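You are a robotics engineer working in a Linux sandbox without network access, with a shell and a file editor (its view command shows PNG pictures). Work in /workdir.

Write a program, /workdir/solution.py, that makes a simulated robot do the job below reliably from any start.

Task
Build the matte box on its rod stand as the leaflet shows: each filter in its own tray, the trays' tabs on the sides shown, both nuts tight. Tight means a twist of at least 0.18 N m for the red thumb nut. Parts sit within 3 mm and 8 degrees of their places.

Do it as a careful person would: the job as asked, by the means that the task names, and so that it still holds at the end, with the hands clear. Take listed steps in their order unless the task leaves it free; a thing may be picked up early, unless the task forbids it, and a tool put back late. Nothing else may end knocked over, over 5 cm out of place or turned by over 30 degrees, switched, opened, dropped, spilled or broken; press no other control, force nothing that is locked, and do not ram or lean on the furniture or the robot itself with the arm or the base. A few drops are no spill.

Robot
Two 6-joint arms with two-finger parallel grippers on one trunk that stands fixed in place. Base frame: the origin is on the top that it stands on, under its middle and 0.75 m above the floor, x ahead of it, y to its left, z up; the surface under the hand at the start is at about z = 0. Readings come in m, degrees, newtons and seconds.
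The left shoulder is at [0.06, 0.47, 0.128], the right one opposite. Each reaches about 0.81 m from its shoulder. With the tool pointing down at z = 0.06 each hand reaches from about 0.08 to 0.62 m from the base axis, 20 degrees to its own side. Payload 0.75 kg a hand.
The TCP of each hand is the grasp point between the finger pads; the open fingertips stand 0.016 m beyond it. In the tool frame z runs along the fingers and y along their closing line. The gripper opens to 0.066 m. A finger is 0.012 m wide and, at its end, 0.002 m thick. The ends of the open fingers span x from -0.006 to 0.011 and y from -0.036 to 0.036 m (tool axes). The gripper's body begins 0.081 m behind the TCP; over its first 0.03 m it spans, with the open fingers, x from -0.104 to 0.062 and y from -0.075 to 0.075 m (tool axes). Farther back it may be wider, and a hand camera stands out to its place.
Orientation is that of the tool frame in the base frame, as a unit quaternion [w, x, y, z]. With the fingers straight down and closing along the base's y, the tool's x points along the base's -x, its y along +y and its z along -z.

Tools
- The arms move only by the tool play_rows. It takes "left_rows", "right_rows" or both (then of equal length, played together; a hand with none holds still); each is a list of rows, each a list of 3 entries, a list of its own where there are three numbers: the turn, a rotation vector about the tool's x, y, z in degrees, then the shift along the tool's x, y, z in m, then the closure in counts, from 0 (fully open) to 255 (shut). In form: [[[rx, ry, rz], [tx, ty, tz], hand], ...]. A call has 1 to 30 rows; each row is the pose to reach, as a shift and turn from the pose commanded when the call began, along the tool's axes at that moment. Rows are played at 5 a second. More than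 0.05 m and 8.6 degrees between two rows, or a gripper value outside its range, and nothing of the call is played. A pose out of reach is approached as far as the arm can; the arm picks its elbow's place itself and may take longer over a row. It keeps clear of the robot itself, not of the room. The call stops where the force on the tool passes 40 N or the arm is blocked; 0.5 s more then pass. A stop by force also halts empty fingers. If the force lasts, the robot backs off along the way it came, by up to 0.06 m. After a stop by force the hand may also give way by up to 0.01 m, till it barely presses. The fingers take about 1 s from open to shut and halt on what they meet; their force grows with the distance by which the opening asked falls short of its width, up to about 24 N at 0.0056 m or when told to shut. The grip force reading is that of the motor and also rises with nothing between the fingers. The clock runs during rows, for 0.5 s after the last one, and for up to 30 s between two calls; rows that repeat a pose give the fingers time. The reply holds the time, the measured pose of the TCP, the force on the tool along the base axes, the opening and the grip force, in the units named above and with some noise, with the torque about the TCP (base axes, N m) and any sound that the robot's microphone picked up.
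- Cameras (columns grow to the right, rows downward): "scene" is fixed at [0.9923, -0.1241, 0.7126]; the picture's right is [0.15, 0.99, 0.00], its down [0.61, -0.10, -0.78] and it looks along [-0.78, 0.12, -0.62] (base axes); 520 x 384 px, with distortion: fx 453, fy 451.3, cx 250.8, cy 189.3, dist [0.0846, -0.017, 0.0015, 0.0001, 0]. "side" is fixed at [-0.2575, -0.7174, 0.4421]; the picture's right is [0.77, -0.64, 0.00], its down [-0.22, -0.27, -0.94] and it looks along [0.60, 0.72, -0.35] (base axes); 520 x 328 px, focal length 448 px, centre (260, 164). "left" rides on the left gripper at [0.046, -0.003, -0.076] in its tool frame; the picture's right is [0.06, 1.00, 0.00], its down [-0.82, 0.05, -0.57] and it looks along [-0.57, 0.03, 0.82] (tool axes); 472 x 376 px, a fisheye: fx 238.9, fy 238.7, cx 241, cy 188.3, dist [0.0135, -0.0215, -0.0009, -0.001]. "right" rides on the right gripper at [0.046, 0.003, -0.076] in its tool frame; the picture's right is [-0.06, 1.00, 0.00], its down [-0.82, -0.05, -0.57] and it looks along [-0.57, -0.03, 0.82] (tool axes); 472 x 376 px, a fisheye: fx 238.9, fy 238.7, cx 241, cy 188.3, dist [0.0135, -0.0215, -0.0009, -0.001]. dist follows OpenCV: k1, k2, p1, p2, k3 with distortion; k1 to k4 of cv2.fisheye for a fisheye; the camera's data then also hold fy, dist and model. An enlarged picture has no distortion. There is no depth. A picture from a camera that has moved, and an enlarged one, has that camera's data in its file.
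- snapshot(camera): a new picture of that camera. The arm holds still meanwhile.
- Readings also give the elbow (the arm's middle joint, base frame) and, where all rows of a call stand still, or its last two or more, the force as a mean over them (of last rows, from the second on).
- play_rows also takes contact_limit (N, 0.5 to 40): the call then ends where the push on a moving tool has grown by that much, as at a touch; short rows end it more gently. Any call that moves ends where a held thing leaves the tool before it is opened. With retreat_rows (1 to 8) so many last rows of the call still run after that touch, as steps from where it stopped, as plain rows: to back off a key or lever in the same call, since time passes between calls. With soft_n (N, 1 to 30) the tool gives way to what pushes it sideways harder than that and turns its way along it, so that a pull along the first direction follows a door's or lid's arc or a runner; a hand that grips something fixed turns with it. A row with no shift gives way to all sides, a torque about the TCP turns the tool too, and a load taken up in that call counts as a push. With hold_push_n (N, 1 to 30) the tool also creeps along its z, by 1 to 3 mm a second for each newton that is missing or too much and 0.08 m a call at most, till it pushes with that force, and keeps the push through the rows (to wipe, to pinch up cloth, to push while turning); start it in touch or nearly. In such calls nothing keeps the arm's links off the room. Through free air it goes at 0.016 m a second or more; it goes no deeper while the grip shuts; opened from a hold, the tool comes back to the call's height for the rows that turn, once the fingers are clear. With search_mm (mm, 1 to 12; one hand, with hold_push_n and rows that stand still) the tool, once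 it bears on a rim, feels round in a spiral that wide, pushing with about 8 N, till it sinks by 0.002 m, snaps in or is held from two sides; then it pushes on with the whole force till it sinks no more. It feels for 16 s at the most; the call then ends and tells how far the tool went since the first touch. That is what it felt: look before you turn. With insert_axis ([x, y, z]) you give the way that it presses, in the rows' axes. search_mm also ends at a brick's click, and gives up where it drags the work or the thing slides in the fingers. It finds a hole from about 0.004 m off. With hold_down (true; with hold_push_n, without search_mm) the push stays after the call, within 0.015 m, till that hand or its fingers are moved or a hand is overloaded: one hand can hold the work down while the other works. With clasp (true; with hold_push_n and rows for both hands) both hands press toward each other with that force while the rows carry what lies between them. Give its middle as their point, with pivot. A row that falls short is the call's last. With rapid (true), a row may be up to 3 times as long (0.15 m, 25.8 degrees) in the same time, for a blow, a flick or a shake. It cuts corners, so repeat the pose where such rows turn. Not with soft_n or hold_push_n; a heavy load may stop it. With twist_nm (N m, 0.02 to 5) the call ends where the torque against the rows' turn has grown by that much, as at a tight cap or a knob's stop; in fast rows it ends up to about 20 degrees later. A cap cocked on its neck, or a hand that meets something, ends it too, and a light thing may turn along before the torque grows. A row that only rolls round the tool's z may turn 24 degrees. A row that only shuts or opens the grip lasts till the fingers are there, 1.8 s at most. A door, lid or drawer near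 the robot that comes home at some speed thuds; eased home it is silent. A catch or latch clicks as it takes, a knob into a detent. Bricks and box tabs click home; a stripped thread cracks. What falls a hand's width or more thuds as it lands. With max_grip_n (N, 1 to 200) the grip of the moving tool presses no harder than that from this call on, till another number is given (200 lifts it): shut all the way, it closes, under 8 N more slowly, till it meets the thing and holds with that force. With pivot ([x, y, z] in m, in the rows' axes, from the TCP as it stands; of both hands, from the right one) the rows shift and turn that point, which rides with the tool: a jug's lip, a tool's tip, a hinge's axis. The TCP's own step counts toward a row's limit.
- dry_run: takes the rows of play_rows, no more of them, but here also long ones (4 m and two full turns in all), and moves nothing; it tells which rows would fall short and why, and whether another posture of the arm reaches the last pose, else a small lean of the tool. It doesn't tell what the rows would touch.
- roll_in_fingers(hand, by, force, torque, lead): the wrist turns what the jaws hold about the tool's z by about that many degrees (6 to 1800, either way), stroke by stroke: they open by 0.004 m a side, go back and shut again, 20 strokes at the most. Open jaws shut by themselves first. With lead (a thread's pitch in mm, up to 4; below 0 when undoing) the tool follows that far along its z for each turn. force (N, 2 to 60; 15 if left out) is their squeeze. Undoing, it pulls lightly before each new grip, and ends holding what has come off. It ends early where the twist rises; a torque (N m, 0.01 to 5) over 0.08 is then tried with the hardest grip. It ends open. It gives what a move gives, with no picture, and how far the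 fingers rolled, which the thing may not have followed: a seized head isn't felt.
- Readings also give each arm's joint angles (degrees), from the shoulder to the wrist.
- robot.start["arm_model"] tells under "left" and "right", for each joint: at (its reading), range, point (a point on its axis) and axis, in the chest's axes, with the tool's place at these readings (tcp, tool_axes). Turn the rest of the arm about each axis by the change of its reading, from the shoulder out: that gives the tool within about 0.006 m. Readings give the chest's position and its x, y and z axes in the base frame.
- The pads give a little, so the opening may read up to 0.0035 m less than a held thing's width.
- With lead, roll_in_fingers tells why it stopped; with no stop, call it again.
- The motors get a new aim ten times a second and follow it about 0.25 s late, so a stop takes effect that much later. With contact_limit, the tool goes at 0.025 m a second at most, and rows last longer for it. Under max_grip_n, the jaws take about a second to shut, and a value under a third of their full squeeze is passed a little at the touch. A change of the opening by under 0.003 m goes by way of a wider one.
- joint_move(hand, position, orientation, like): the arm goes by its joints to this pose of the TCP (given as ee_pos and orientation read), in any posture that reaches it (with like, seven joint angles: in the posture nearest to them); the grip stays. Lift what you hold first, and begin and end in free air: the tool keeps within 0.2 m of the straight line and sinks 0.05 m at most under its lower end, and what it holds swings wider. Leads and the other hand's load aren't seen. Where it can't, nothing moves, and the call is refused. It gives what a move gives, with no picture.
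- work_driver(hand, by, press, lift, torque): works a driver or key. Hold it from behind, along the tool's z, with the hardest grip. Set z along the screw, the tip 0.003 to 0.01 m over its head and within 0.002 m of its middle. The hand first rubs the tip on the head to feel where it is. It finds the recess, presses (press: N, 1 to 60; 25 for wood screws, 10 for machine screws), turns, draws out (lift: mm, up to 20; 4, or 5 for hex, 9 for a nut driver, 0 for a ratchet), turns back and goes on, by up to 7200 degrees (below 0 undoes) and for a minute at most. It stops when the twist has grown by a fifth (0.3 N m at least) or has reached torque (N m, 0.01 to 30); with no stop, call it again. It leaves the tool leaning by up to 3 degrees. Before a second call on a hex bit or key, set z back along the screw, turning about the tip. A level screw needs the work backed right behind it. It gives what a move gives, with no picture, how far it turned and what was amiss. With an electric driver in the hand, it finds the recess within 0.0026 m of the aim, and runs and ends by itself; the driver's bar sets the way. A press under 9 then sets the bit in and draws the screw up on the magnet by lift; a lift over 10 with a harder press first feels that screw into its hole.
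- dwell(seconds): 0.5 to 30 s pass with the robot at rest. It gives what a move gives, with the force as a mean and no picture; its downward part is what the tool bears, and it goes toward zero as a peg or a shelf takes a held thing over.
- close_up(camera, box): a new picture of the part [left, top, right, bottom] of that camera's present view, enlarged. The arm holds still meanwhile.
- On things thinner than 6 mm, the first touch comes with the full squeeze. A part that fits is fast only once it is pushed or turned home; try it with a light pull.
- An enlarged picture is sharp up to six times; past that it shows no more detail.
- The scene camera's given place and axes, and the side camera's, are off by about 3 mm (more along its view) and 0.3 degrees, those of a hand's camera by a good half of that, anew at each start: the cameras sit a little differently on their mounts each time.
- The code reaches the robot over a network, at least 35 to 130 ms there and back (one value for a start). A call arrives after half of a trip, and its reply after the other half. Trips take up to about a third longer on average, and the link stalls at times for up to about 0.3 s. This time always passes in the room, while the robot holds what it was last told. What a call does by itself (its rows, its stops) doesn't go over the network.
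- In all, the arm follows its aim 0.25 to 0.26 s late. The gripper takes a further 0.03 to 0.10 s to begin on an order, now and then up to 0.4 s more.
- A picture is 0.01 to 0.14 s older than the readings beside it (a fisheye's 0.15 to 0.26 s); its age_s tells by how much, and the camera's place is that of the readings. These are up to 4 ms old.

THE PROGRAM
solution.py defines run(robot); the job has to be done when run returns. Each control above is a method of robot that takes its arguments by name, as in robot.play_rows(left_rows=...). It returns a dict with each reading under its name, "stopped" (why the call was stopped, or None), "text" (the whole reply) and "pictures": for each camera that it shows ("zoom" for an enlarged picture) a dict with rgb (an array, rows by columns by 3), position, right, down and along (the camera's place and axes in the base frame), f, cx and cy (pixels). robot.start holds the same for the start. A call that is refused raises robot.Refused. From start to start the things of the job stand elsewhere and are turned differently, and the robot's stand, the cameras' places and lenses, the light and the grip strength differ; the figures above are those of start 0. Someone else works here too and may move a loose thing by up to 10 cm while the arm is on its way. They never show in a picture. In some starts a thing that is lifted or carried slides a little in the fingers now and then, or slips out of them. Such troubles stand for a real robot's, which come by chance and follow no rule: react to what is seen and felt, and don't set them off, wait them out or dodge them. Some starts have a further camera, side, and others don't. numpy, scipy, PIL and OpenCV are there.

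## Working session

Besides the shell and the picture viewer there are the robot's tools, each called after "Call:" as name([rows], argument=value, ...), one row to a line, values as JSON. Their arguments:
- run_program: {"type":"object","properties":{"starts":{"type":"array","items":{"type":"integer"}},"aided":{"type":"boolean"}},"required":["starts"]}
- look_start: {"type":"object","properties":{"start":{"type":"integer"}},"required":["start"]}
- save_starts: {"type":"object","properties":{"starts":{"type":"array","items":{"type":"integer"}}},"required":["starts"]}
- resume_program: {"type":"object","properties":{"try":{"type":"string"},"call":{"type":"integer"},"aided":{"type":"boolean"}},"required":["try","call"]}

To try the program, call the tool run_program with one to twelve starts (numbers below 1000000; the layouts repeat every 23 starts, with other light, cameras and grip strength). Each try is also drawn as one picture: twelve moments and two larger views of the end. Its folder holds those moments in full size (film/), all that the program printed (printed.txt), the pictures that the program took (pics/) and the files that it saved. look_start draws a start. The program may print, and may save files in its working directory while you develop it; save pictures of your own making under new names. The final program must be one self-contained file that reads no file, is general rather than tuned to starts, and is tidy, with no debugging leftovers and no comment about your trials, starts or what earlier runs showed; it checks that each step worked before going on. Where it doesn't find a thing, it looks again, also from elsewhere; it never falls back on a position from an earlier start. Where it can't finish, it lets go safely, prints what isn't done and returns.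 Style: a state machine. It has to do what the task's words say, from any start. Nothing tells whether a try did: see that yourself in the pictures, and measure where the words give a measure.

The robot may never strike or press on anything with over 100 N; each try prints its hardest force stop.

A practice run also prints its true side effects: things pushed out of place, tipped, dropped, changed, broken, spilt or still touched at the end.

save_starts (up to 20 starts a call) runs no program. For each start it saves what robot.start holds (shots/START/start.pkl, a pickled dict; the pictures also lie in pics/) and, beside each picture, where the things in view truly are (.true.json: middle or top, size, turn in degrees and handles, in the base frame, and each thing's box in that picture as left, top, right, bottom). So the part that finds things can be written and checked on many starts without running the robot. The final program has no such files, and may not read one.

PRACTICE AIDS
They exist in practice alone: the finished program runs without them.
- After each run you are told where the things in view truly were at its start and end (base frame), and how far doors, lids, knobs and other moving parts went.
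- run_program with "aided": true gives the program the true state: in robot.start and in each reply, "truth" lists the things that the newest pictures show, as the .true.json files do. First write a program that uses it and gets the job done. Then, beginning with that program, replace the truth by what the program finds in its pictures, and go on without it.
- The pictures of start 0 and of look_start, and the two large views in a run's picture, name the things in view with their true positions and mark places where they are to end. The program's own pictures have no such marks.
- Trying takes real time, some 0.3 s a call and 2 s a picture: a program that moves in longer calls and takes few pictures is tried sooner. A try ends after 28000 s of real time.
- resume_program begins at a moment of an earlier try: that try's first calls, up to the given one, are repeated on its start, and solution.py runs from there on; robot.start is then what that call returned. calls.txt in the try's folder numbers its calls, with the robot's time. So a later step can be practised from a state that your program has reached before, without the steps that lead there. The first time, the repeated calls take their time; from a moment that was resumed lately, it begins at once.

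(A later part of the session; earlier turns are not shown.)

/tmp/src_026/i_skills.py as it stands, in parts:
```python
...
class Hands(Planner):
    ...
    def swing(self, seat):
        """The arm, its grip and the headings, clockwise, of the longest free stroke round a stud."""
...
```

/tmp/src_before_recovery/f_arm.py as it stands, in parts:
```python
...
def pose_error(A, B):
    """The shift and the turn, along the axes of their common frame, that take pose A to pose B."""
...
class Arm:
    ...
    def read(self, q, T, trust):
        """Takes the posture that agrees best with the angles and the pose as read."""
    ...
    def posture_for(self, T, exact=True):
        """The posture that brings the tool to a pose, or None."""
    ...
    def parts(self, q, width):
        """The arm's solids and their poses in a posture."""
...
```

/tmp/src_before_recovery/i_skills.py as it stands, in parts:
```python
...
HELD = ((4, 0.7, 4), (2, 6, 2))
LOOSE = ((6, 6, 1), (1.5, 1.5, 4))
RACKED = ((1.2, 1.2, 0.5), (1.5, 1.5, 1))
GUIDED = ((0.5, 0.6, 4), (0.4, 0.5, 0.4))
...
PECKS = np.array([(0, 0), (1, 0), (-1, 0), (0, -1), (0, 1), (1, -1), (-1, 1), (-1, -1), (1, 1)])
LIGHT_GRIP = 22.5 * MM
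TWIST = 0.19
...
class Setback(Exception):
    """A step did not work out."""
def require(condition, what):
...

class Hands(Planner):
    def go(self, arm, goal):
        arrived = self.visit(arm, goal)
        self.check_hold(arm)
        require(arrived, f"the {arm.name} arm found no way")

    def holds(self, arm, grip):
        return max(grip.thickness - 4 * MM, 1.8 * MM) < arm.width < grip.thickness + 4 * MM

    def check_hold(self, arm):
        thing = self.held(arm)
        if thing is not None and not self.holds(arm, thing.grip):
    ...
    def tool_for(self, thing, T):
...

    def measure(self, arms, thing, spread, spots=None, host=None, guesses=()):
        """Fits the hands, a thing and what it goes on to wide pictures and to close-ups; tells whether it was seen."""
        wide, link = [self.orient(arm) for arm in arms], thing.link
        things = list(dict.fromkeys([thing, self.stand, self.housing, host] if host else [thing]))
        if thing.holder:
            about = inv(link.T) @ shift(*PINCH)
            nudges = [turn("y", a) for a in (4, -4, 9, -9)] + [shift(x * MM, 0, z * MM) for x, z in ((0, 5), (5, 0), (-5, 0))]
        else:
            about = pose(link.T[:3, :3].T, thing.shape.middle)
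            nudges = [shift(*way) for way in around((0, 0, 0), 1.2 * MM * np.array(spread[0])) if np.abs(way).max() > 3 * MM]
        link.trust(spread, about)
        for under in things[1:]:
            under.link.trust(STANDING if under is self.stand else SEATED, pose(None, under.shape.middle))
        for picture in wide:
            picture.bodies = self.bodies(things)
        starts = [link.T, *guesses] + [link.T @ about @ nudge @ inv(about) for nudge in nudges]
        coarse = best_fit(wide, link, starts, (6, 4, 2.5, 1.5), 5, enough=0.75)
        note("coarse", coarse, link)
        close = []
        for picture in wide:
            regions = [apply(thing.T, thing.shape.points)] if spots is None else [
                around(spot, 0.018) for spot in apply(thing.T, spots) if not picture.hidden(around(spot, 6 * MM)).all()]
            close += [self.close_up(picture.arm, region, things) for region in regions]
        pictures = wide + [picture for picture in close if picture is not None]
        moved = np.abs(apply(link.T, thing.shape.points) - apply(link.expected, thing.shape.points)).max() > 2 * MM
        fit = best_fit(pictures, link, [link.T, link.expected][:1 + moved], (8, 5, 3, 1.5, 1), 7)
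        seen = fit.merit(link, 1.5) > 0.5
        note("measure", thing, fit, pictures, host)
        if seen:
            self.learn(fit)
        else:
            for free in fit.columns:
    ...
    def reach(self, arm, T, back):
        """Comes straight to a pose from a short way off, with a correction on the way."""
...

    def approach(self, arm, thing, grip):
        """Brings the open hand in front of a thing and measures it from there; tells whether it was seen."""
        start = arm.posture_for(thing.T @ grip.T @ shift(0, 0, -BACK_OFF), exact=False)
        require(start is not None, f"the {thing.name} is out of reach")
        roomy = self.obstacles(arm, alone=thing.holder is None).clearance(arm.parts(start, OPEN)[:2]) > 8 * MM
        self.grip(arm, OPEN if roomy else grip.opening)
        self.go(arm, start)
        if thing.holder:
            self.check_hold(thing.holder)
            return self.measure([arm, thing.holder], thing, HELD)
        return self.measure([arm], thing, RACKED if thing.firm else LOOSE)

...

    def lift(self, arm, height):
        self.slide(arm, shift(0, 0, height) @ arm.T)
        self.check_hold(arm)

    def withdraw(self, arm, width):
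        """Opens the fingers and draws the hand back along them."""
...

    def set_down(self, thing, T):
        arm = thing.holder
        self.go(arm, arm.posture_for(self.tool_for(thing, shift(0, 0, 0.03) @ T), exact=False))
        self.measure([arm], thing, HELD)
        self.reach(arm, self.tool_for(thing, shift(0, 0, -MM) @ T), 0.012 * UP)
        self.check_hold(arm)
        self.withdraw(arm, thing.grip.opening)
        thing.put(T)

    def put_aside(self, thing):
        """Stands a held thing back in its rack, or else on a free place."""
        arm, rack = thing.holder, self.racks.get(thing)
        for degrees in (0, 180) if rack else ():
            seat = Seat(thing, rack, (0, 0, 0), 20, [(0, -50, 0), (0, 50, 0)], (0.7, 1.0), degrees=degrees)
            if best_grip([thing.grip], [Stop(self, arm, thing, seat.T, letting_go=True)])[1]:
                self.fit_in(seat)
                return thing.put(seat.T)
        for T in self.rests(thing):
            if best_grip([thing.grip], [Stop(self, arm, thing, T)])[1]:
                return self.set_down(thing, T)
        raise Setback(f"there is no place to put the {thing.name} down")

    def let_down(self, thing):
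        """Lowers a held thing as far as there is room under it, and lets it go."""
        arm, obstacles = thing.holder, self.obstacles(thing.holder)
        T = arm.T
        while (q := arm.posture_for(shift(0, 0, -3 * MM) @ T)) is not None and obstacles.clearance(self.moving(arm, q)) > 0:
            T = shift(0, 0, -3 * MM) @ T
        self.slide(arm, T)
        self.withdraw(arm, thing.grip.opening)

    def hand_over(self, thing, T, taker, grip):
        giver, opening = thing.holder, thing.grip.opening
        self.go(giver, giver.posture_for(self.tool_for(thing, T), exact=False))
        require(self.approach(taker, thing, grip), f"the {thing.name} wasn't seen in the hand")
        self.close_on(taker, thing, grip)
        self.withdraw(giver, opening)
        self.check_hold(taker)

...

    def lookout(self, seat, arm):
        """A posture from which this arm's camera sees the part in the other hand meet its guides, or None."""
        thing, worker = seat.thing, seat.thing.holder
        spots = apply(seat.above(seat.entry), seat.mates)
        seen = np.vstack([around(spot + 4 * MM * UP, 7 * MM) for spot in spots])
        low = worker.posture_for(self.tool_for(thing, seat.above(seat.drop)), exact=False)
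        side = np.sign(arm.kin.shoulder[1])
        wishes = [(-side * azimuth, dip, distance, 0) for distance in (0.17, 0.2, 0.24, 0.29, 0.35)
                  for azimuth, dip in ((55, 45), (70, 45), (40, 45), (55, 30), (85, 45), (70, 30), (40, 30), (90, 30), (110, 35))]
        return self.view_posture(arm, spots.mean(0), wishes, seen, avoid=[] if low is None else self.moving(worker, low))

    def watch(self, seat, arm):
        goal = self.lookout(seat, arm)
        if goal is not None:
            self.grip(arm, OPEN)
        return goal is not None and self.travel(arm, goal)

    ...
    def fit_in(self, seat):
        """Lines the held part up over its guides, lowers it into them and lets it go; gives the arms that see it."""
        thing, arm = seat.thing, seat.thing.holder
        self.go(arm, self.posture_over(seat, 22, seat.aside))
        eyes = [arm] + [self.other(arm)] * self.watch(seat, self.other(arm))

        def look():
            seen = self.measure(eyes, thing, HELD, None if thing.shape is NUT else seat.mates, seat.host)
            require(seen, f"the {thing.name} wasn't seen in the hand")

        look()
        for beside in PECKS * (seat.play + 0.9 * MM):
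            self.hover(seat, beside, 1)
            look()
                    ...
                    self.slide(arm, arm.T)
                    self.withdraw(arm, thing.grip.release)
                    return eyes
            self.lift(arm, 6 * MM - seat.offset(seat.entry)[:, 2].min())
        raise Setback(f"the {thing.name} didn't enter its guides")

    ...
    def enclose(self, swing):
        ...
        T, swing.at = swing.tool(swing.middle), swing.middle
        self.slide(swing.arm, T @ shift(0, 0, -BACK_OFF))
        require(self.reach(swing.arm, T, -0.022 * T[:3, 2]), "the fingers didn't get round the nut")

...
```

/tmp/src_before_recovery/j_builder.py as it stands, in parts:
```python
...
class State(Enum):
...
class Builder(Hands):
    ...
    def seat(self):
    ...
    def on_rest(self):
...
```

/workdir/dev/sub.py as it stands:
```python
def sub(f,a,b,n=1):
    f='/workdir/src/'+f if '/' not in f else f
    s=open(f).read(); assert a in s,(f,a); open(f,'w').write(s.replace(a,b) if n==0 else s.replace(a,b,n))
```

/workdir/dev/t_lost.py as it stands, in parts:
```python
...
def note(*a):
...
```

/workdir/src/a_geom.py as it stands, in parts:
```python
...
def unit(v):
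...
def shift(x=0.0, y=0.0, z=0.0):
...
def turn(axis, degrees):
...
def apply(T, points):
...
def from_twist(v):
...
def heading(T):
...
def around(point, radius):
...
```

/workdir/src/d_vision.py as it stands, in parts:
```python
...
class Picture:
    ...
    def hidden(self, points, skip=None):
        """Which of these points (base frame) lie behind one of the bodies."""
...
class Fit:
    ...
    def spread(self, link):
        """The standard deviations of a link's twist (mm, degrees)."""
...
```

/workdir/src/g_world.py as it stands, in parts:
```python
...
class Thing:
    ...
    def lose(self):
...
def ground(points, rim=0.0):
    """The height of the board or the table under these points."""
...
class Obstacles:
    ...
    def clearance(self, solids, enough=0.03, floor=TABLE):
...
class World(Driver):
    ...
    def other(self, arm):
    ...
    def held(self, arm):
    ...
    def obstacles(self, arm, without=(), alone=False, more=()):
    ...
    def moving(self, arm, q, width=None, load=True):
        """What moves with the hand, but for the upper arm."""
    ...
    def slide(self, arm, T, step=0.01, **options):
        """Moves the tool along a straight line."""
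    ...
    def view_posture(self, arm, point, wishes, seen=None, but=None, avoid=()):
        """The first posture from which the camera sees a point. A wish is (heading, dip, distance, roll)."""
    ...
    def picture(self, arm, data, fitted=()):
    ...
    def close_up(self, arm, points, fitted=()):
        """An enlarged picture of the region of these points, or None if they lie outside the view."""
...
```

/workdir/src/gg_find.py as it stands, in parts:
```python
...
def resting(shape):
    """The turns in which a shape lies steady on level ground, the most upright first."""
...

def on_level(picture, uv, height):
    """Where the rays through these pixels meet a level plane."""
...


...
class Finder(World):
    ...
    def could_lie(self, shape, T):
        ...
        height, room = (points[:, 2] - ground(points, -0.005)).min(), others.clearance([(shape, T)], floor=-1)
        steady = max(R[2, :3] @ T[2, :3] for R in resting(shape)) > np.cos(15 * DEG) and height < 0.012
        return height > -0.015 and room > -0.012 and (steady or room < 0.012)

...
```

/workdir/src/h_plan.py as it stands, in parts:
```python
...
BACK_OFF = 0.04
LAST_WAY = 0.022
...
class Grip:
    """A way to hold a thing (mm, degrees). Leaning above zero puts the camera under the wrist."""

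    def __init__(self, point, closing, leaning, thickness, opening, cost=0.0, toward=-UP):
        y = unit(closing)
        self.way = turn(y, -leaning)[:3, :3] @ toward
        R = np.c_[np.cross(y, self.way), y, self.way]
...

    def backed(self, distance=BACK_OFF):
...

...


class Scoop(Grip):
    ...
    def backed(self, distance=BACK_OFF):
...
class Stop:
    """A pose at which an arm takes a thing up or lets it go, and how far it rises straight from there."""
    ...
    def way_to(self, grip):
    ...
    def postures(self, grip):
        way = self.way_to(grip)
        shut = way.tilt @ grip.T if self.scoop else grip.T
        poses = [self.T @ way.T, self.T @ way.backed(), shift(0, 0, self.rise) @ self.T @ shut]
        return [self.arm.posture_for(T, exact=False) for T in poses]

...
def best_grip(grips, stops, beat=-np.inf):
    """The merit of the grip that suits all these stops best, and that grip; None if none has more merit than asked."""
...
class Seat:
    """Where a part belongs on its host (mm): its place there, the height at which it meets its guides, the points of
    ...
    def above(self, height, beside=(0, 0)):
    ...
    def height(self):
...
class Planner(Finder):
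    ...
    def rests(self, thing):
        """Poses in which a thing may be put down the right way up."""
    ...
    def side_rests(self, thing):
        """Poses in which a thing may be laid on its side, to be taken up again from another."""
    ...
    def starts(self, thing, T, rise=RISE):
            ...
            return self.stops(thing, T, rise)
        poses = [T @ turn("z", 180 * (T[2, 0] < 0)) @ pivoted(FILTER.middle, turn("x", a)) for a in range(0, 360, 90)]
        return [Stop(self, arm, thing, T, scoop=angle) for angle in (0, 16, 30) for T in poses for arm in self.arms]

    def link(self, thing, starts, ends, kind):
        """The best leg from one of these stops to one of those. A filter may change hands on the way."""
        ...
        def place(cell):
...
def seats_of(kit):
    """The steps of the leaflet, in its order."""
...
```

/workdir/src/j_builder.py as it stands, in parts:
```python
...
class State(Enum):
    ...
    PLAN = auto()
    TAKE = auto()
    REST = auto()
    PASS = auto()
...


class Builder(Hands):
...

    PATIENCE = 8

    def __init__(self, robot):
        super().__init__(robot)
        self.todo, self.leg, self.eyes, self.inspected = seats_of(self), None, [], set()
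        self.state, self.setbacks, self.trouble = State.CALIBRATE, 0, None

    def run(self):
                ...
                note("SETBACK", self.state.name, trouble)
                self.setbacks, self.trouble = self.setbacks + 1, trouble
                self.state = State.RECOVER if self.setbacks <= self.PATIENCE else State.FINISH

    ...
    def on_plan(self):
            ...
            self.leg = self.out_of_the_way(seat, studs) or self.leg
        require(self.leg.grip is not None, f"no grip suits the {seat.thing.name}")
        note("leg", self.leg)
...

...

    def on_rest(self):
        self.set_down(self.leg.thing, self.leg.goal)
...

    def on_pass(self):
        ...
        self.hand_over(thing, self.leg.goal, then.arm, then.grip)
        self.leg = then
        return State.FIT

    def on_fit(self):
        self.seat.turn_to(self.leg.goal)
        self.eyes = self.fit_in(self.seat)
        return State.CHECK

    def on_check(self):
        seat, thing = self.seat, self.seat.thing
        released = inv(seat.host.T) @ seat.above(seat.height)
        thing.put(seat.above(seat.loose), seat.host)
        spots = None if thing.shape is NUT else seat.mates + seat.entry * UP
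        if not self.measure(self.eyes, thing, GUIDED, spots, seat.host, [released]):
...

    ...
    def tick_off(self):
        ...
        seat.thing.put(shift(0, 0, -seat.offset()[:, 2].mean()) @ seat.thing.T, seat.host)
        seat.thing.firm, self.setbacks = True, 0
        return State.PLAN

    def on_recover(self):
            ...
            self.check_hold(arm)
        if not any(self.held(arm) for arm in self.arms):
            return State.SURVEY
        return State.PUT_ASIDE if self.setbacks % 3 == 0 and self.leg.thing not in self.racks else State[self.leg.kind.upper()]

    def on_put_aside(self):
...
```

```bash
cd /workdir && cat > /tmp/e7.py <<'E'
exec(open('/workdir/dev/sub.py').read())
# planner
sub('h_plan.py','''    """A way to hold a thing (mm, degrees). Leaning above zero puts the camera under the wrist."""

''','''    """A way to hold a thing (mm, degrees). Leaning above zero puts the camera under the wrist."""

    tilt = np.eye(4)

''')
sub('h_plan.py','''        shut = way.tilt @ grip.T if self.scoop else grip.T
        poses = [self.T @ way.T, self.T @ way.backed(), shift(0, 0, self.rise) @ self.T @ shut]''',
'''        poses = [self.T @ way.T, self.T @ way.backed(), shift(0, 0, self.rise) @ self.T @ way.tilt @ grip.T]''')
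sub('h_plan.py',"poses = [T @ turn(\"z\", 180 * (T[2, 0] < 0))","poses = [T @ turn(\"z\", 180 if T[2, 0] < 0 else 0)")
# finder
sub('gg_find.py','''def on_level(''','''def steady(shape, T, degrees, height):
    """Whether a shape lies on the ground on one of its faces, to within an angle and a height."""
    points = apply(T, shape.samples)
    level = max(R[2, :3] @ T[2, :3] for R in resting(shape)) > np.cos(degrees * DEG)
    return level and (points[:, 2] - ground(points, -0.005)).min() < height


def on_level(''')
sub('gg_find.py','''        steady = max(R[2, :3] @ T[2, :3] for R in resting(shape)) > np.cos(15 * DEG) and height < 0.012
        return height > -0.015 and room > -0.012 and (steady or room < 0.012)''',
'''        return height > -0.015 and room > -0.012 and (room < 0.012 or steady(shape, T, 15, 0.012))''')
# skills
f='i_skills.py'
sub(f,'''RACKED =''','''FALLEN = ((6, 6, 5), (6, 6, 6))
RACKED =''')
sub(f,'''            nudges = [turn("y", a) for a in (4, -4, 9, -9)] + [shift(x * MM, 0, z * MM) for x, z in ((0, 5), (5, 0), (-5, 0))]
''','''            nudges = [turn("y", a) for a in (4, -4, 9, -9)] + [shift(x * MM, 0, z * MM) for x, z in ((0, 5), (5, 0), (-5, 0), (0, 11))]
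            nudges += [turn("y", a) for a in (16, -16, 25, -25)]
''')
sub(f,'''            nudges = [shift(*way) for way in around((0, 0, 0), 1.2 * MM * np.array(spread[0])) if np.abs(way).max() > 3 * MM]
''','''            nudges = [from_twist(1.2 * s * way * UNITS) for way in np.diag(np.ravel(spread)) if way.max() > 3 for s in SIDES]
''')
sub(f,'''            regions = [apply(thing.T, thing.shape.points)] if spots is None else [
                around(spot, 0.018) for spot in apply(thing.T, spots) if not picture.hidden(around(spot, 6 * MM)).all()]
            close += [self.close_up(picture.arm, region, things) for region in regions]
''','''            regions = [around(spot, 0.018) for spot in apply(thing.T, spots) if not picture.hidden(around(spot, 6 * MM)).all()]
            close += [self.close_up(picture.arm, region, things) for region in regions or [apply(thing.T, thing.shape.points)]]
''')
sub(f,"def measure(self, arms, thing, spread, spots=None, host=None, guesses=()):","def measure(self, arms, thing, spread, spots=NOWHERE, host=None, guesses=()):")
sub(f,"LIGHT_GRIP =","NOWHERE = np.zeros((0, 3))\nLIGHT_GRIP =")
s=open('/workdir/src/'+f).read()
a=s.index("    def approach("); b=s.index("    def lift(")
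s=s[:a]+'''    def sight(self, arm, thing):
        """Measures a thing that no hand holds, and gives it up as lost if it isn't there."""
        fallen = thing.strayed and thing.shape is not NUT and not steady(thing.shape, thing.T, 2, 2 * MM)
        if not self.measure([arm], thing, RACKED if thing.firm else FALLEN if fallen else LOOSE):
            thing.lose()
            raise Setback(f"the {thing.name} isn't where it was")

    def approach(self, arm, thing, T, opening):
        """Brings the open hand to a pose in front of a thing and measures the thing from there."""
        start = arm.posture_for(T, exact=False)
        require(start is not None, f"the {thing.name} is out of reach")
        roomy = self.obstacles(arm, alone=thing.holder is None).clearance(arm.parts(start, OPEN)[:2]) > 8 * MM
        self.grip(arm, OPEN if roomy else opening)
        self.go(arm, start)
        if thing.holder is None:
            return self.sight(arm, thing)
        self.check_hold(thing.holder)
        require(self.measure([arm, thing.holder], thing, HELD), f"the {thing.name} wasn't seen in the hand")

    def close_on(self, arm, thing, grip, way):
        """Moves in on a thing that has just been measured, and shuts the fingers on it."""
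        T = thing.T
        self.grip(arm, way.opening)
        self.slide(arm, T @ way.backed())
        if self.reach(arm, T @ way.T, -LAST_WAY * T[:3, :3] @ way.way):
            if way is not grip:
                self.slide(arm, shift(0, 0, 3 * MM) @ T @ way.tilt @ grip.T, step=0.005)
            self.grip(arm, 0.0)
            note("gripped", arm.width / MM, arm.squeeze, pose_error(arm.T, T @ way.tilt @ grip.T) / UNITS)
            if self.holds(arm, grip):
                thing.put(T @ way.tilt, arm)
                thing.link.T[1, 3] -= (thing.link.T @ grip.T)[1, 3]
                thing.grip, thing.firm, thing.last_seen = grip, False, None
                return
        thing.misses.append((arm, T @ grip.T))
        self.withdraw(arm, way.opening)
        raise Setback(f"the fingers missed the {thing.name}")

    def push_along(self, arm, thing, start, end):
        """Shoves a lying thing with the fingertips, which glide on the ground from one pose to another."""
        way, behind = end[:3, 3] - start[:3, 3], 0.01 * unit(start[:3, 3] - end[:3, 3])
        require(self.reach(arm, shift(0, 0, -2 * MM) @ start, LAST_WAY * UP), f"the fingers didn't get behind the {thing.name}")
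        self.slide(arm, shift(0, 0, -2 * MM) @ end, step=0.005)
        thing.put(shift(*way + behind / 2) @ thing.T)
        self.slide(arm, shift(*behind + 5 * MM * UP) @ arm.T)
        self.slide(arm, arm.T @ shift(0, 0, -BACK_OFF))

'''+s[b:]
a=s.index("    def set_down("); b=s.index("    def let_down(")
s=s[:a]+'''    def set_down(self, thing, T):
        """Puts a held thing in its rack or on a free place."""
        arm, rack = thing.holder, self.racks.get(thing)
        if rack and gap(rack.T, T)[0] < 5 * MM:
            self.fit_in(Seat(thing, rack, (0, 0, 0), 20, [(0, -50, 0), (0, 50, 0)], (0.7, 1.0), degrees=heading(inv(rack.T) @ T)))
        else:
            self.go(arm, arm.posture_for(self.tool_for(thing, shift(0, 0, 0.03) @ T), exact=False))
            self.measure([arm], thing, HELD)
            self.reach(arm, self.tool_for(thing, shift(0, 0, -MM) @ T), 0.012 * UP)
            self.check_hold(arm)
            self.withdraw(arm, thing.grip.opening)
        thing.put(T)

    def put_aside(self, thing):
        for T in self.rests(thing) + self.side_rests(thing):
            if best_grip([thing.grip], [Stop(self, thing.holder, thing, T)])[1]:
                return self.set_down(thing, T)
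        raise Setback(f"there is no place to put the {thing.name} down")

'''+s[b:]
open('/workdir/src/'+f,'w').write(s)
sub(f,'''        require(self.approach(taker, thing, grip), f"the {thing.name} wasn't seen in the hand")
        self.close_on(taker, thing, grip)
''','''        self.approach(taker, thing, thing.T @ grip.backed(), grip.opening)
        self.close_on(taker, thing, grip, grip)
''')
s=open('/workdir/src/'+f).read()
a=s.index("    def lookout("); b=s.index("    def watch(")
s=s[:a]+'''    def lookout(self, seat, arm):
        """A posture from which this arm's camera sees the part in the other hand meet its guides, or else its front; or None."""
        shape, worker, side = seat.thing.shape, seat.thing.holder, np.sign(arm.kin.shoulder[1])
        low = worker.posture_for(self.tool_for(seat.thing, seat.above(seat.drop)), exact=False)
        wishes = [(-side * azimuth, dip, distance, 0) for distance in (0.17, 0.2, 0.24, 0.29, 0.35)
                  for azimuth, dip in ((55, 45), (70, 45), (40, 45), (55, 30), (85, 45), (70, 30), (40, 30), (90, 30), (110, 35))]
        for points in (seat.mates, [(shape.high[0], y, 0) for y in (shape.low[1], shape.high[1])]):
            spots = apply(seat.above(seat.entry), points)
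            seen = np.vstack([around(spot + 4 * MM * UP, 7 * MM) for spot in spots])
            q = self.view_posture(arm, spots.mean(0), wishes, seen, avoid=[] if low is None else self.moving(worker, low))
            if q is not None:
                break
        return q

'''+s[b:]
open('/workdir/src/'+f,'w').write(s)
sub(f,'''lowers it into them and lets it go; gives the arms that see it."""''','''lowers it into them and lets it go."""''')
sub(f,'''        eyes = [arm] + [self.other(arm)] * self.watch(seat, self.other(arm))
''','''        self.eyes = [arm, self.other(arm)] if self.watch(seat, self.other(arm)) else [arm]
''')
sub(f,"seen = self.measure(eyes, thing, HELD, None if thing.shape is NUT else seat.mates, seat.host)","seen = self.measure(self.eyes, thing, HELD, NOWHERE if thing.shape is NUT else seat.mates, seat.host)")
sub(f,'''                    self.withdraw(arm, thing.grip.release)
                    return eyes
''','''                    return self.withdraw(arm, thing.grip.release)
''')
sub(f,'''class Hands(Planner):
''','''class Hands(Planner):
    eyes = ()

''')
sub(f,'''        self.slide(swing.arm, T @ shift(0, 0, -BACK_OFF))
        require(self.reach(swing.arm, T, -0.022 * T[:3, 2])''','''        self.slide(swing.arm, T @ shift(0, 0, -BACK_OFF))
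        require(self.reach(swing.arm, T, -LAST_WAY * T[:3, 2])''')
# builder
f='j_builder.py'
sub(f,"    TAKE = auto()\n","    SHOVE = auto()\n    TAKE = auto()\n")
sub(f,'''    PATIENCE = 8
''','''    PATIENCE, MOST_LEGS = 9, 25
''')
sub(f,'''        self.todo, self.leg, self.eyes, self.inspected = seats_of(self), None, [], set()
        self.state, self.setbacks, self.trouble = State.CALIBRATE, 0, None
''','''        self.todo, self.leg, self.legs, self.inspected = seats_of(self), None, 0, set()
        self.state, self.setbacks, self.failed, self.trouble = State.CALIBRATE, 0, None, None
''')
sub(f,"self.setbacks, self.trouble = self.setbacks + 1, trouble","self.setbacks, self.failed, self.trouble = self.setbacks + 1, self.state, trouble")
s=open('/workdir/src/'+f).read()
a=s.index('''        require(self.leg.grip is not None'''); b=s.index("    def on_rest(")
s=s[:a]+'''        self.legs += 1
        require(self.leg.grip is not None and self.legs <= self.MOST_LEGS, f"no grip suits the {seat.thing.name}")
        note("leg", self.leg)
        return State.SHOVE if self.leg.kind == "shove" else State.TAKE

    def on_shove(self):
        arm, thing, grip, expected = self.leg.arm, self.leg.thing, self.leg.grip, self.leg.thing.middle
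        self.approach(arm, thing, self.leg.start.T @ grip.backed(), grip.opening)
        moved = shift(*(thing.middle - expected)[:2])
        if np.linalg.norm(moved[:3, 3]) < 0.008:
            self.grip(arm, grip.opening)
            self.push_along(arm, thing, moved @ self.leg.start.T @ grip.T, self.leg.goal @ grip.T)
            self.sight(arm, thing)
        return State.PLAN

    def on_take(self):
        arm, thing, grip, start = self.leg.arm, self.leg.thing, self.leg.grip, self.leg.start
        thing.put(start.T, thing.parent)
        way = start.way_to(grip)
        self.approach(arm, thing, thing.T @ way.backed(), way.opening)
        distance, angle = gap(start.T @ grip.T, thing.T @ grip.T)
        if distance > 0.008 or angle > 6:
            return State.PLAN
        self.close_on(arm, thing, grip, way)
        self.lift(arm, start.rise)
        return State[self.leg.kind.upper()]

'''+s[b:]
open('/workdir/src/'+f,'w').write(s)
sub(f,'''        self.leg = then
        return State.FIT
''','''        self.leg = then
        return State[then.kind.upper()]
''')
sub(f,"        self.eyes = self.fit_in(self.seat)\n","        self.fit_in(self.seat)\n")
sub(f,'''        released = inv(seat.host.T) @ seat.above(seat.height)
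''','''        released = inv(seat.host.T) @ seat.above(seat.height if thing.link else seat.entry / 2)
''')
sub(f,"spots = None if thing.shape is NUT","spots = NOWHERE if thing.shape is NUT")
sub(f,"seat.thing.firm, self.setbacks = True, 0","seat.thing.firm, self.setbacks, self.legs = True, 0, 0")
sub(f,'''        if not any(self.held(arm) for arm in self.arms):
            return State.SURVEY
        return State.PUT_ASIDE if self.setbacks % 3 == 0 and self.leg.thing not in self.racks else State[self.leg.kind.upper()]
''','''        if any(self.held(arm) for arm in self.arms):
            return State.PUT_ASIDE if self.setbacks % 3 == 0 else State[self.leg.kind.upper()]
        thing = self.seat.thing
        if self.failed is State.FIT and thing.link is None:
            if np.linalg.norm(thing.last_seen[:2] - apply(self.seat.T, thing.shape.middle)[:2]) < 8 * MM:
                self.withdraw(self.leg.arm, self.leg.grip.release)
                self.eyes = [self.leg.arm, *(arm for arm in self.eyes if arm is not self.leg.arm)]
                return State.CHECK
        return State.SURVEY
''')
E
python3 /tmp/e7.py && sed -n 1,30p dev/v.py && cat src/d_vision.py
```

```text
import glob,json,pickle,os,sys
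for f in sorted(glob.glob('/workdir/src/*.py')): exec(compile(open(f).read(),f,'exec'))
from PIL import Image
np.set_printoptions(precision=3,suppress=True,linewidth=180)
def load(f):
    d=json.load(open(f[:-4]+'.json')); d['rgb']=np.array(Image.open(f).convert('RGB')); return d
def rundir(n): return glob.glob('/workdir/runs/%03d_*'%n)[0]
def pic(n,k): return load(glob.glob(rundir(n)+'/pics/%03d_*.png'%k)[0])
def overlay(p,scale=2,gamma=0.7,spacing=4,label=''):
    im=(255*(p.rgb/255.)**gamma).astype(np.uint8); im=cv2.resize(im,None,fx=scale,fy=scale,interpolation=cv2.INTER_CUBIC)
    for m in marks_of([p],spacing):
        m.scan(4); off,sure=m.match(1.2)
        for (u,v),o,s,ol in zip(m.origin,off,sure,m.outline):
            col=(0,255,0) if abs(o)<1.2 and s>0.25 else (255,0,0) if ol else (255,0,255)
            cv2.circle(im,(int(((u+.5)*scale-.5)*16),int(((v+.5)*scale-.5)*16)),8 if scale<1.5 else 14,col,-1,cv2.LINE_AA,4)
    if label: cv2.putText(im,label,(3,12),cv2.FONT_HERSHEY_SIMPLEX,0.42,(255,255,0),1,cv2.LINE_AA)
    return im
def sheet(ims,out='/workdir/view/a.png',cols=3):
    W=max(i.shape[1] for i in ims);H=max(i.shape[0] for i in ims); cols=min(cols,len(ims))
    o=np.zeros((H*((len(ims)+cols-1)//cols),W*cols,3),np.uint8)
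    for k,i in enumerate(ims): o[(k//cols)*H:(k//cols)*H+i.shape[0],(k%cols)*W:(k%cols)*W+i.shape[1]]=i
    Image.fromarray(o).save(out)
def truth(start):
    seen={}
    for f in glob.glob(f'/workdir/shots/{start%23}/pics/*.true.json'):
        for t in json.load(open(f))['things']: seen[(t['name'],tuple(t['centre']))]=t
    out={}
    for (n,c),t in sorted(seen.items()): out[n if n not in out else n+'2']=t
    return out
def tpose(t): return shift(*t['centre'])@turn('z',t['yaw'])@shift(0,0,-t['size'][2]/2)
# ---------------------------------------------------------------- seeing: solids fitted to pictures

class Link:
    """One rigid step of a chain of frames. With a spread (mm, degrees) a fit may correct it."""

    def __init__(self, T, spread=None):
        self.T = np.array(T)
        self.trust(spread)

    def trust(self, spread, about=np.eye(4)):
        """Takes the present value as the expected one, within this spread along the axes of a frame on it."""
        self.expected = self.T.copy()
        self.weight = None
        if spread is not None:
            spread = np.r_[np.broadcast_to(spread[0], 3) * MM, np.broadcast_to(spread[1], 3) * DEG]
            root = adjoint(inv(about)) / spread[:, None]
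            self.weight = root.T @ root
        return self


def chain_pose(chain):
    T = np.eye(4)
    for link in chain:
        T = T @ link.T
    return T


class Body:
    """A shape at the end of a chain of links. One that is not fitted only hides the others."""

    def __init__(self, shape, chain, fitted=True):
        self.shape, self.chain, self.fitted = shape, list(chain), fitted

    @property
    def T(self):
        return chain_pose(self.chain)


def camera_pose(data):
    u, _, vt = np.linalg.svd(np.c_[data["right"], data["down"], data["along"]])
    return pose(u @ vt, data["position"])


class Picture:
    """An image, its lens, the chain of links that ends at the camera, and the bodies that may show in it."""

    def __init__(self, data, chain, bodies=()):
        self.data, self.rgb = data, np.asarray(data["rgb"])
        self.image = cv2.GaussianBlur(self.rgb.astype(np.float32), (0, 0), 0.8)
        self.size = np.array(self.rgb.shape[1::-1])
        self.focal = np.array([data["f"], data.get("fy") or data["f"]], float)
        self.centre = np.array([data["cx"], data["cy"]], float) - 0.5
        self.model, self.dist = data.get("model"), data.get("dist")
        self.chain, self.bodies = list(chain), list(bodies)
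        self.free = self.clear = np.ones(self.rgb.shape[:2], bool)
        self.maps = {}

    @property
    def T(self):
        return chain_pose(self.chain)

    def lens(self, p):
        """Pixels of points given in the camera's frame."""
        if self.model == "fisheye":
            r = np.hypot(p[..., 0], p[..., 1]) + 1e-12
            angle = np.minimum(np.arctan2(r, p[..., 2]), 1.5)
            a2, k = angle * angle, self.dist
            xy = p[..., :2] * (angle * (1 + a2 * (k[0] + a2 * (k[1] + a2 * (k[2] + a2 * k[3])))) / r)[..., None]
        else:
            xy = p[..., :2] / np.maximum(p[..., 2:], 1e-3)
            if self.dist is not None:
                k1, k2, p1, p2, k3 = self.dist
                x, y = xy[..., 0], xy[..., 1]
                r2 = np.minimum(x * x + y * y, 1.5)
                gain = 1 + r2 * (k1 + r2 * (k2 + r2 * k3))
                xy = np.stack([x * gain + 2 * p1 * x * y + p2 * (r2 + 2 * x * x),
                               y * gain + p1 * (r2 + 2 * y * y) + 2 * p2 * x * y], -1)
        return xy * self.focal + self.centre

    def pixels(self, points):
        return self.lens(apply(inv(self.T), points))

    def rays(self, pixels):
        """Directions in the base frame through these pixels."""
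        xy = ((np.asarray(pixels, float).reshape(-1, 1, 2)) - self.centre) / self.focal
        if self.model == "fisheye":
            xy = cv2.fisheye.undistortPoints(xy, np.eye(3), np.asarray(self.dist, float))
        elif self.dist is not None:
            xy = cv2.undistortPoints(xy, np.eye(3), np.asarray(self.dist, float))
        return unit(np.c_[xy.reshape(-1, 2), np.ones(len(xy))]) @ self.T[:3, :3].T

    def inside(self, uv, margin=2):
        ok = ((uv >= margin) & (uv <= self.size - 1 - margin)).all(-1)
        if self.model == "fisheye":
            ok &= np.linalg.norm((uv - self.centre) / self.focal, axis=-1) < 0.97
        return ok

    def hidden(self, points, skip=None):
        """Which of these points (base frame) lie behind one of the bodies."""
        hidden, eye = np.zeros(len(points), bool), self.T[:3, 3]
        for body in self.bodies:
            if body.shape is not skip and not hidden.all():
                back = inv(body.T)
                hidden[~hidden] = body.shape.blocks(apply(back, points[~hidden]), apply(back, eye))
        return hidden

    def orientation_maps(self, tolerance):
        """For eight directions, how clear an edge across that direction lies within the tolerance (px)."""
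        if tolerance not in self.maps:
            soft = cv2.GaussianBlur(self.image, (0, 0), 0.7)
            gx, gy = (cv2.Sobel(soft, cv2.CV_32F, dx, 1 - dx, scale=1 / 8) for dx in (1, 0))
            xx, yy, xy = (gx * gx).mean(2), (gy * gy).mean(2), (gx * gy).mean(2)
            strength = np.sqrt(np.hypot(xx - yy, 2 * xy))
            strength = self.clear * strength ** 2 / (strength ** 2 + 3.0 ** 2)
            angle = 0.5 * np.arctan2(2 * xy, xx - yy)
            disc = cv2.getStructuringElement(cv2.MORPH_ELLIPSE, (2 * (tolerance // 2) + 1,) * 2)
            maps = []
            for k in range(8):
                response = cv2.dilate(strength * np.cos(angle - k * np.pi / 8) ** 16, disc)
                maps.append(cv2.GaussianBlur(response, (0, 0), tolerance / 2.5))
            maps = np.array(maps)
            self.maps[tolerance] = maps - 0.7 * maps.mean(0)
        return self.maps[tolerance]


class Marks:
    """Points on the edges of one body that a picture should show."""

    def __init__(self, picture, body, spacing, margin=2):
        self.picture, self.body = picture, body
        e = body.shape.edges
        to_camera = inv(picture.T) @ body.T
        eye = inv(to_camera)[:3, 3]
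        view = unit(eye - (e["a"] + e["b"]) / 2)
        face1, face2 = (e["n1"] * view).sum(1), (e["n2"] * view).sum(1)
        outline = (face1 * face2 < 0) & (e["kind"] != FLAT)
        shown = np.where(e["kind"] == ROUND, outline, (e["kind"] == FLAT) | (np.maximum(face1, face2) > 0))
        depth = np.maximum(np.linalg.norm(eye - (e["a"] + e["b"]) / 2, axis=1), 0.05)
        length = np.linalg.norm(np.cross(e["b"] - e["a"], view), axis=1) / depth * picture.focal[0]
        total = np.floor(np.cumsum(np.where(shown, np.minimum(length / spacing, 200), 0)) + 0.5).astype(int)
        counts = np.diff(np.r_[0, total])
        index = np.repeat(np.arange(len(counts)), counts)
        part = (np.arange(len(index)) - np.repeat(total - counts, counts) + 0.5) / counts[index]
        points = e["a"][index] + part[:, None] * (e["b"] - e["a"])[index]
        seen = apply(to_camera, points)
        keep = picture.inside(picture.lens(seen), margin) & (seen[:, 2] > 0.02)
        probes = apply(body.T, points[keep] + 0.15 * MM * e["free"][index[keep]])
        keep[keep] = ~picture.hidden(probes, None if body.shape is BOARD else BOARD)
        index, points = index[keep], points[keep]
        self.index, self.part, self.outline = index, part[keep], outline[index]
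        self.weights = np.where(self.outline, 1.0, 0.4)
        self.shares = body.shape.crispness * self.weights / np.hypot(1, counts[index] * spacing / 150)
        self.tangents = unit(e["b"] - e["a"])[index]
        self.outward = unit(np.cross(self.tangents, eye - points))
        self.outward *= np.where((self.outward * e["free"][index]).sum(1) < 0, -1, 1)[:, None]
        rounded = np.where(self.outline[:, None], self.outward, e["free"][index])
        self.points = points + e["bevel"][index, None] * (rounded - (e["n1"] + e["n2"])[index])

    def __len__(self):
        return len(self.points)

    def project(self, T=None):
        """Pixels of the marks and the edges' normals there, pointing out of the body."""
        T = inv(self.picture.T) @ (self.body.T if T is None else T)
        uv = self.picture.lens(apply(T, self.points))
        along = unit(self.picture.lens(apply(T, self.points + 0.2 * MM * self.tangents)) - uv)
        out = self.picture.lens(apply(T, self.points + 0.2 * MM * self.outward)) - uv
        normal = along[:, ::-1] * (1, -1)
        return uv, normal * np.where((normal * out).sum(1) < 0, -1, 1)[:, None]

    def scan(self, reach):
        """Reads the picture across each mark and keeps the clearness and the place of the steps found."""
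        self.origin, self.normal = self.project()
        steps = np.arange(-reach - 2, reach + 3, dtype=np.float32)
        line = self.origin[:, None] + steps[None, :, None] * self.normal[:, None]
        along = self.normal[:, None, ::-1] * (1, -1)
        profile = sum(cv2.remap(self.picture.image, (line + s * along).astype(np.float32), None, cv2.INTER_LINEAR,
                                borderMode=cv2.BORDER_REPLICATE) for s in (-3, -1, 1, 3)) / 4
        slope = np.sqrt((((profile[:, 2:] - profile[:, :-2]) / 2) ** 2).mean(2))
        left, mid, right = slope[:, :-2], slope[:, 1:-1], slope[:, 2:]
        peak = (mid >= left) & (mid > right) & (mid > 1.0) & self.picture.inside(line[:, 2:-2], 1)
        self.places = steps[2:-2] + np.where(peak, 0.5 * (left - right) / np.minimum(left - 2 * mid + right, -1e-6), 0)
        self.clearness = np.where(peak, mid ** 2 / (mid ** 2 + 3.5 ** 2) * (1 + mid / 40), 0)

    def match(self, width):
        """For each mark, how far (px) the likely step lies from its present place, and how sure that is."""
        uv = self.picture.pixels(apply(self.body.T, self.points))
        offsets = self.places - ((uv - self.origin) * self.normal).sum(1)[:, None]
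        odds = self.clearness * np.exp(-0.5 * (offsets / width) ** 2)
        best = odds.argmax(1)[:, None]
        top = np.take_along_axis(odds, best, 1)[:, 0]
        return np.take_along_axis(offsets, best, 1)[:, 0], top / (odds.sum(1) + 0.15)

    def jacobian(self, columns, size):
        """How each mark moves along its normal (px) with the twists of the links."""
        camera = self.picture.T
        points = apply(self.body.T, self.points)
        seen = apply(inv(camera), points)
        uv = self.picture.lens(seen)
        slope = np.stack([((self.picture.lens(seen + 1e-6 * axis) - uv) * self.normal).sum(1) for axis in np.eye(3)], 1)
        slope = slope @ camera[:3, :3].T / 1e-6
        J = np.zeros((len(points), size))
        for chain, sign in ((self.body.chain, 1), (self.picture.chain, -1)):
            T = np.eye(4)
            for link in chain:
                T = T @ link.T
                if link in columns:
                    k = columns[link]
                    J[:, k:k + 3] += sign * slope @ T[:3, :3]
                    J[:, k + 3:k + 6] += sign * np.cross(points - T[:3, 3], slope) @ T[:3, :3]
        return J


def marks_of(pictures, spacing, margin=2):
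    found = [Marks(p, body, spacing, margin) for p in pictures for body in p.bodies if body.fitted]
    return [m for m in found if len(m)]


class Fit:
    """Corrects the free links so that the bodies' edges lie on the steps in the pictures."""

    def __init__(self, pictures, widths=(6, 3, 1.5, 1), spacing=8):
        links = [link for p in pictures for chain in [p.chain] + [b.chain for b in p.bodies if b.fitted]
                 for link in chain if link.weight is not None]
        self.columns = {link: 6 * k for k, link in enumerate(dict.fromkeys(links))}
        for width in widths:
            self.marks = marks_of(pictures, spacing)
            for m in self.marks:
                m.scan(int(3 * width) + 1)
            for narrowing in (1.0, 0.85, 0.7):
                self.step(max(width * narrowing, 0.9))

    def step(self, width):
        size = 6 * len(self.columns)
        H, g = np.zeros((size, size)), np.zeros(size)
        for link, k in self.columns.items():
            H[k:k + 6, k:k + 6] = link.weight
            g[k:k + 6] = link.weight @ to_twist(inv(link.T) @ link.expected)
        for m in self.marks:
            offset, sure = m.match(width)
            J = m.jacobian(self.columns, size)
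            w = sure * m.shares / (1.0 + 0.5 * width) ** 2
            H += J.T @ (w[:, None] * J)
            g += J.T @ (w * offset)
        self.covariance = np.linalg.inv(H)
        delta = self.covariance @ g
        for link, k in self.columns.items():
            link.T = link.T @ from_twist(delta[k:k + 6])

    def marks_beyond(self, link):
        return [m for m in self.marks if link is None or link in m.body.chain]

    def support(self, link=None, width=1.2):
        """The share of the outlines that lies on a step, and the number of marks that this rests on."""
        hits = [(np.abs(offset) < width)[m.outline] & (sure > 0.25)[m.outline]
                for m in self.marks_beyond(link) for offset, sure in [m.match(width)]]
        hits = np.concatenate(hits) if hits else np.zeros(0)
        return hits.sum() / max(len(hits), 1), len(hits)

    def merit(self, link=None, width=1.0):
        """How well the marks, or those of the bodies beyond a link, lie on steps: from 0 to 1."""
        hits, total = 0.0, 3.0
        for m in self.marks_beyond(link):
            offset, sure = m.match(width)
            hits += (np.minimum(2 * sure, 1) * np.exp(-0.5 * (offset / (0.9 * width)) ** 2)) @ m.shares
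            total += m.shares.sum()
        return hits / total

    def doubts(self, link):
        """Twists of 1 mm along which the link is least well known."""
        k = self.columns[link]
        covariance = self.covariance[k:k + 6, k:k + 6]
        ways = np.linalg.eigh(covariance[:3, :3])[1].T[::-1]
        return [covariance[:, :3] @ way / (way @ covariance[:3, :3] @ way) * MM for way in ways]

    def spread(self, link):
        """The standard deviations of a link's twist (mm, degrees)."""
        k = self.columns[link]
        return np.sqrt(np.diag(self.covariance)[k:k + 6]) / np.r_[[MM] * 3, [DEG] * 3]


def best_fit(pictures, link, starts, widths, spacing, shakes=(), enough=1.0):
    """Fits from several poses of a link, then from poses so many mm off the best, and keeps the best."""
    links = [link for p in pictures for chain in [p.chain] + [b.chain for b in p.bodies] for link in chain
             if link.weight is not None]
    judged = None if any(link in p.chain for p in pictures) else link
    best = (-1.0, None, [link.T for link in links])

    def attempt(T, values, widths):
        for other, value in zip(links, values):
            other.T = value
        link.T = T
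        fit = Fit(pictures, widths, spacing)
        return max(best, (fit.merit(judged, widths[-1] ** 0.5), fit, [link.T for link in links]), key=lambda result: result[0])

    first = best[2]
    for T in starts:
        best = attempt(T, first, widths) if best[0] < enough else best
    for size, k, sign in product(shakes, (0, 1), SIDES):
        if best[0] < enough and link in best[1].columns:
            T = best[2][links.index(link)]
            best = attempt(T @ from_twist(sign * size * best[1].doubts(link)[k]), best[2], widths[-3:])
    for other, value in zip(links, best[2]):
        other.T = value
    return best[1]


def direction_bins(normal):
    return np.round(np.arctan2(normal[..., 1], normal[..., 0]) / (np.pi / 8)).astype(int) % 8


def aim_camera(picture, link, degrees, rolls=(0,), tolerance=4):
    """Turns a link about its camera so that the bodies beyond that link fall on the picture's edges."""
    reach = int(picture.focal[0] * degrees * DEG) + 1
    marks = [m for m in marks_of([picture], 9, -reach // 2) if link not in m.body.chain]
    if not marks:
        return 0.0
    points = np.vstack([apply(inv(picture.T) @ m.body.T, m.points) for m in marks])
    bins = direction_bins(np.vstack([m.project()[1] for m in marks]))
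    weights = np.concatenate([m.weights for m in marks])
    maps = picture.orientation_maps(tolerance)
    view = unit(unit(points).mean(0))
    across = unit(np.cross(view, (1, 0, 0)))
    axes = np.array([across, np.cross(view, across), view])
    step = 0.75 * tolerance / picture.focal[0] * (view[2] if picture.model is None else 1.0)
    grid = np.arange(-int(degrees * DEG / step), int(degrees * DEG / step) + 1) * step
    best = (-np.inf, None)
    for roll in rolls:
        turns = np.stack(np.meshgrid(grid, grid, [roll * DEG]), -1).reshape(-1, 3)
        rolled = points @ rotvec_matrix(view * roll * DEG).T
        uv = picture.lens(rolled)
        flow = np.array([(picture.lens(rolled + 1e-4 * np.cross(a, rolled)) - uv) / 1e-4 for a in axes[:2]])
        moved = (uv + np.tensordot(turns[:, :2], flow, 1) + 0.5).astype(np.int32)
        u, v = moved[..., 0], moved[..., 1]
        ok = (u >= 0) & (v >= 0) & (u < picture.size[0]) & (v < picture.size[1])
        scores = (maps[bins, v * ok, u * ok] * ok) @ weights / weights.sum()
        if scores.max() > best[0]:
            best = (scores.max(), turns[scores.argmax()])
    swing = rotvec_matrix(best[1][:2] @ axes[:2]) @ rotvec_matrix(view * best[1][2])
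    after = chain_pose(picture.chain[picture.chain.index(link) + 1:])
    link.T = link.T @ after @ pose(swing.T) @ inv(after)
    return best[0]


def search(pictures, link, poses, tile, step, tolerance):
    """Slides the bodies beyond a link over a square tile round each pose; gives (score, pose), the best first."""
    ticks = np.arange(-int(tile / 2 / step), int(tile / 2 / step) + 1) * step
    grid = np.array(list(product(ticks, ticks)))
    maps = [(p.orientation_maps(tolerance) - 0.08) * p.free for p in pictures]
    found = []
    for link.T in poses:
        total, count = np.zeros(len(grid)), 10.0
        for picture, scores in zip(pictures, maps):
            for body in picture.bodies:
                m = Marks(picture, body, 1.5 * tolerance) if body.fitted and link in body.chain else ()
                if len(m):
                    uv, normal = m.project()
                    flow = np.array([picture.pixels(apply(body.T, m.points) + MM * way) - uv for way in np.eye(3)[:2]]) / MM
                    moved = np.clip(uv + np.tensordot(grid, flow, 1) + 0.5, 0, picture.size - 1).astype(np.int32)
                    total += scores[direction_bins(normal), moved[..., 1], moved[..., 0]] @ m.weights
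                    count += m.weights.sum()
        found.append((total.max() / np.sqrt(count), shift(*grid[total.argmax()]) @ link.T))
    return sorted(found, key=lambda item: -item[0])


def distinct(found, shape, distance, most):
    """The best poses of a shape at which it is that far from where it is at the others."""
    poses = []
    for _, T in found:
        if all(cdist(apply(T, shape.points), apply(other, shape.points)).min(1).max() > distance for other in poses):
            poses.append(T)
        if len(poses) == most:
            break
    return poses
```

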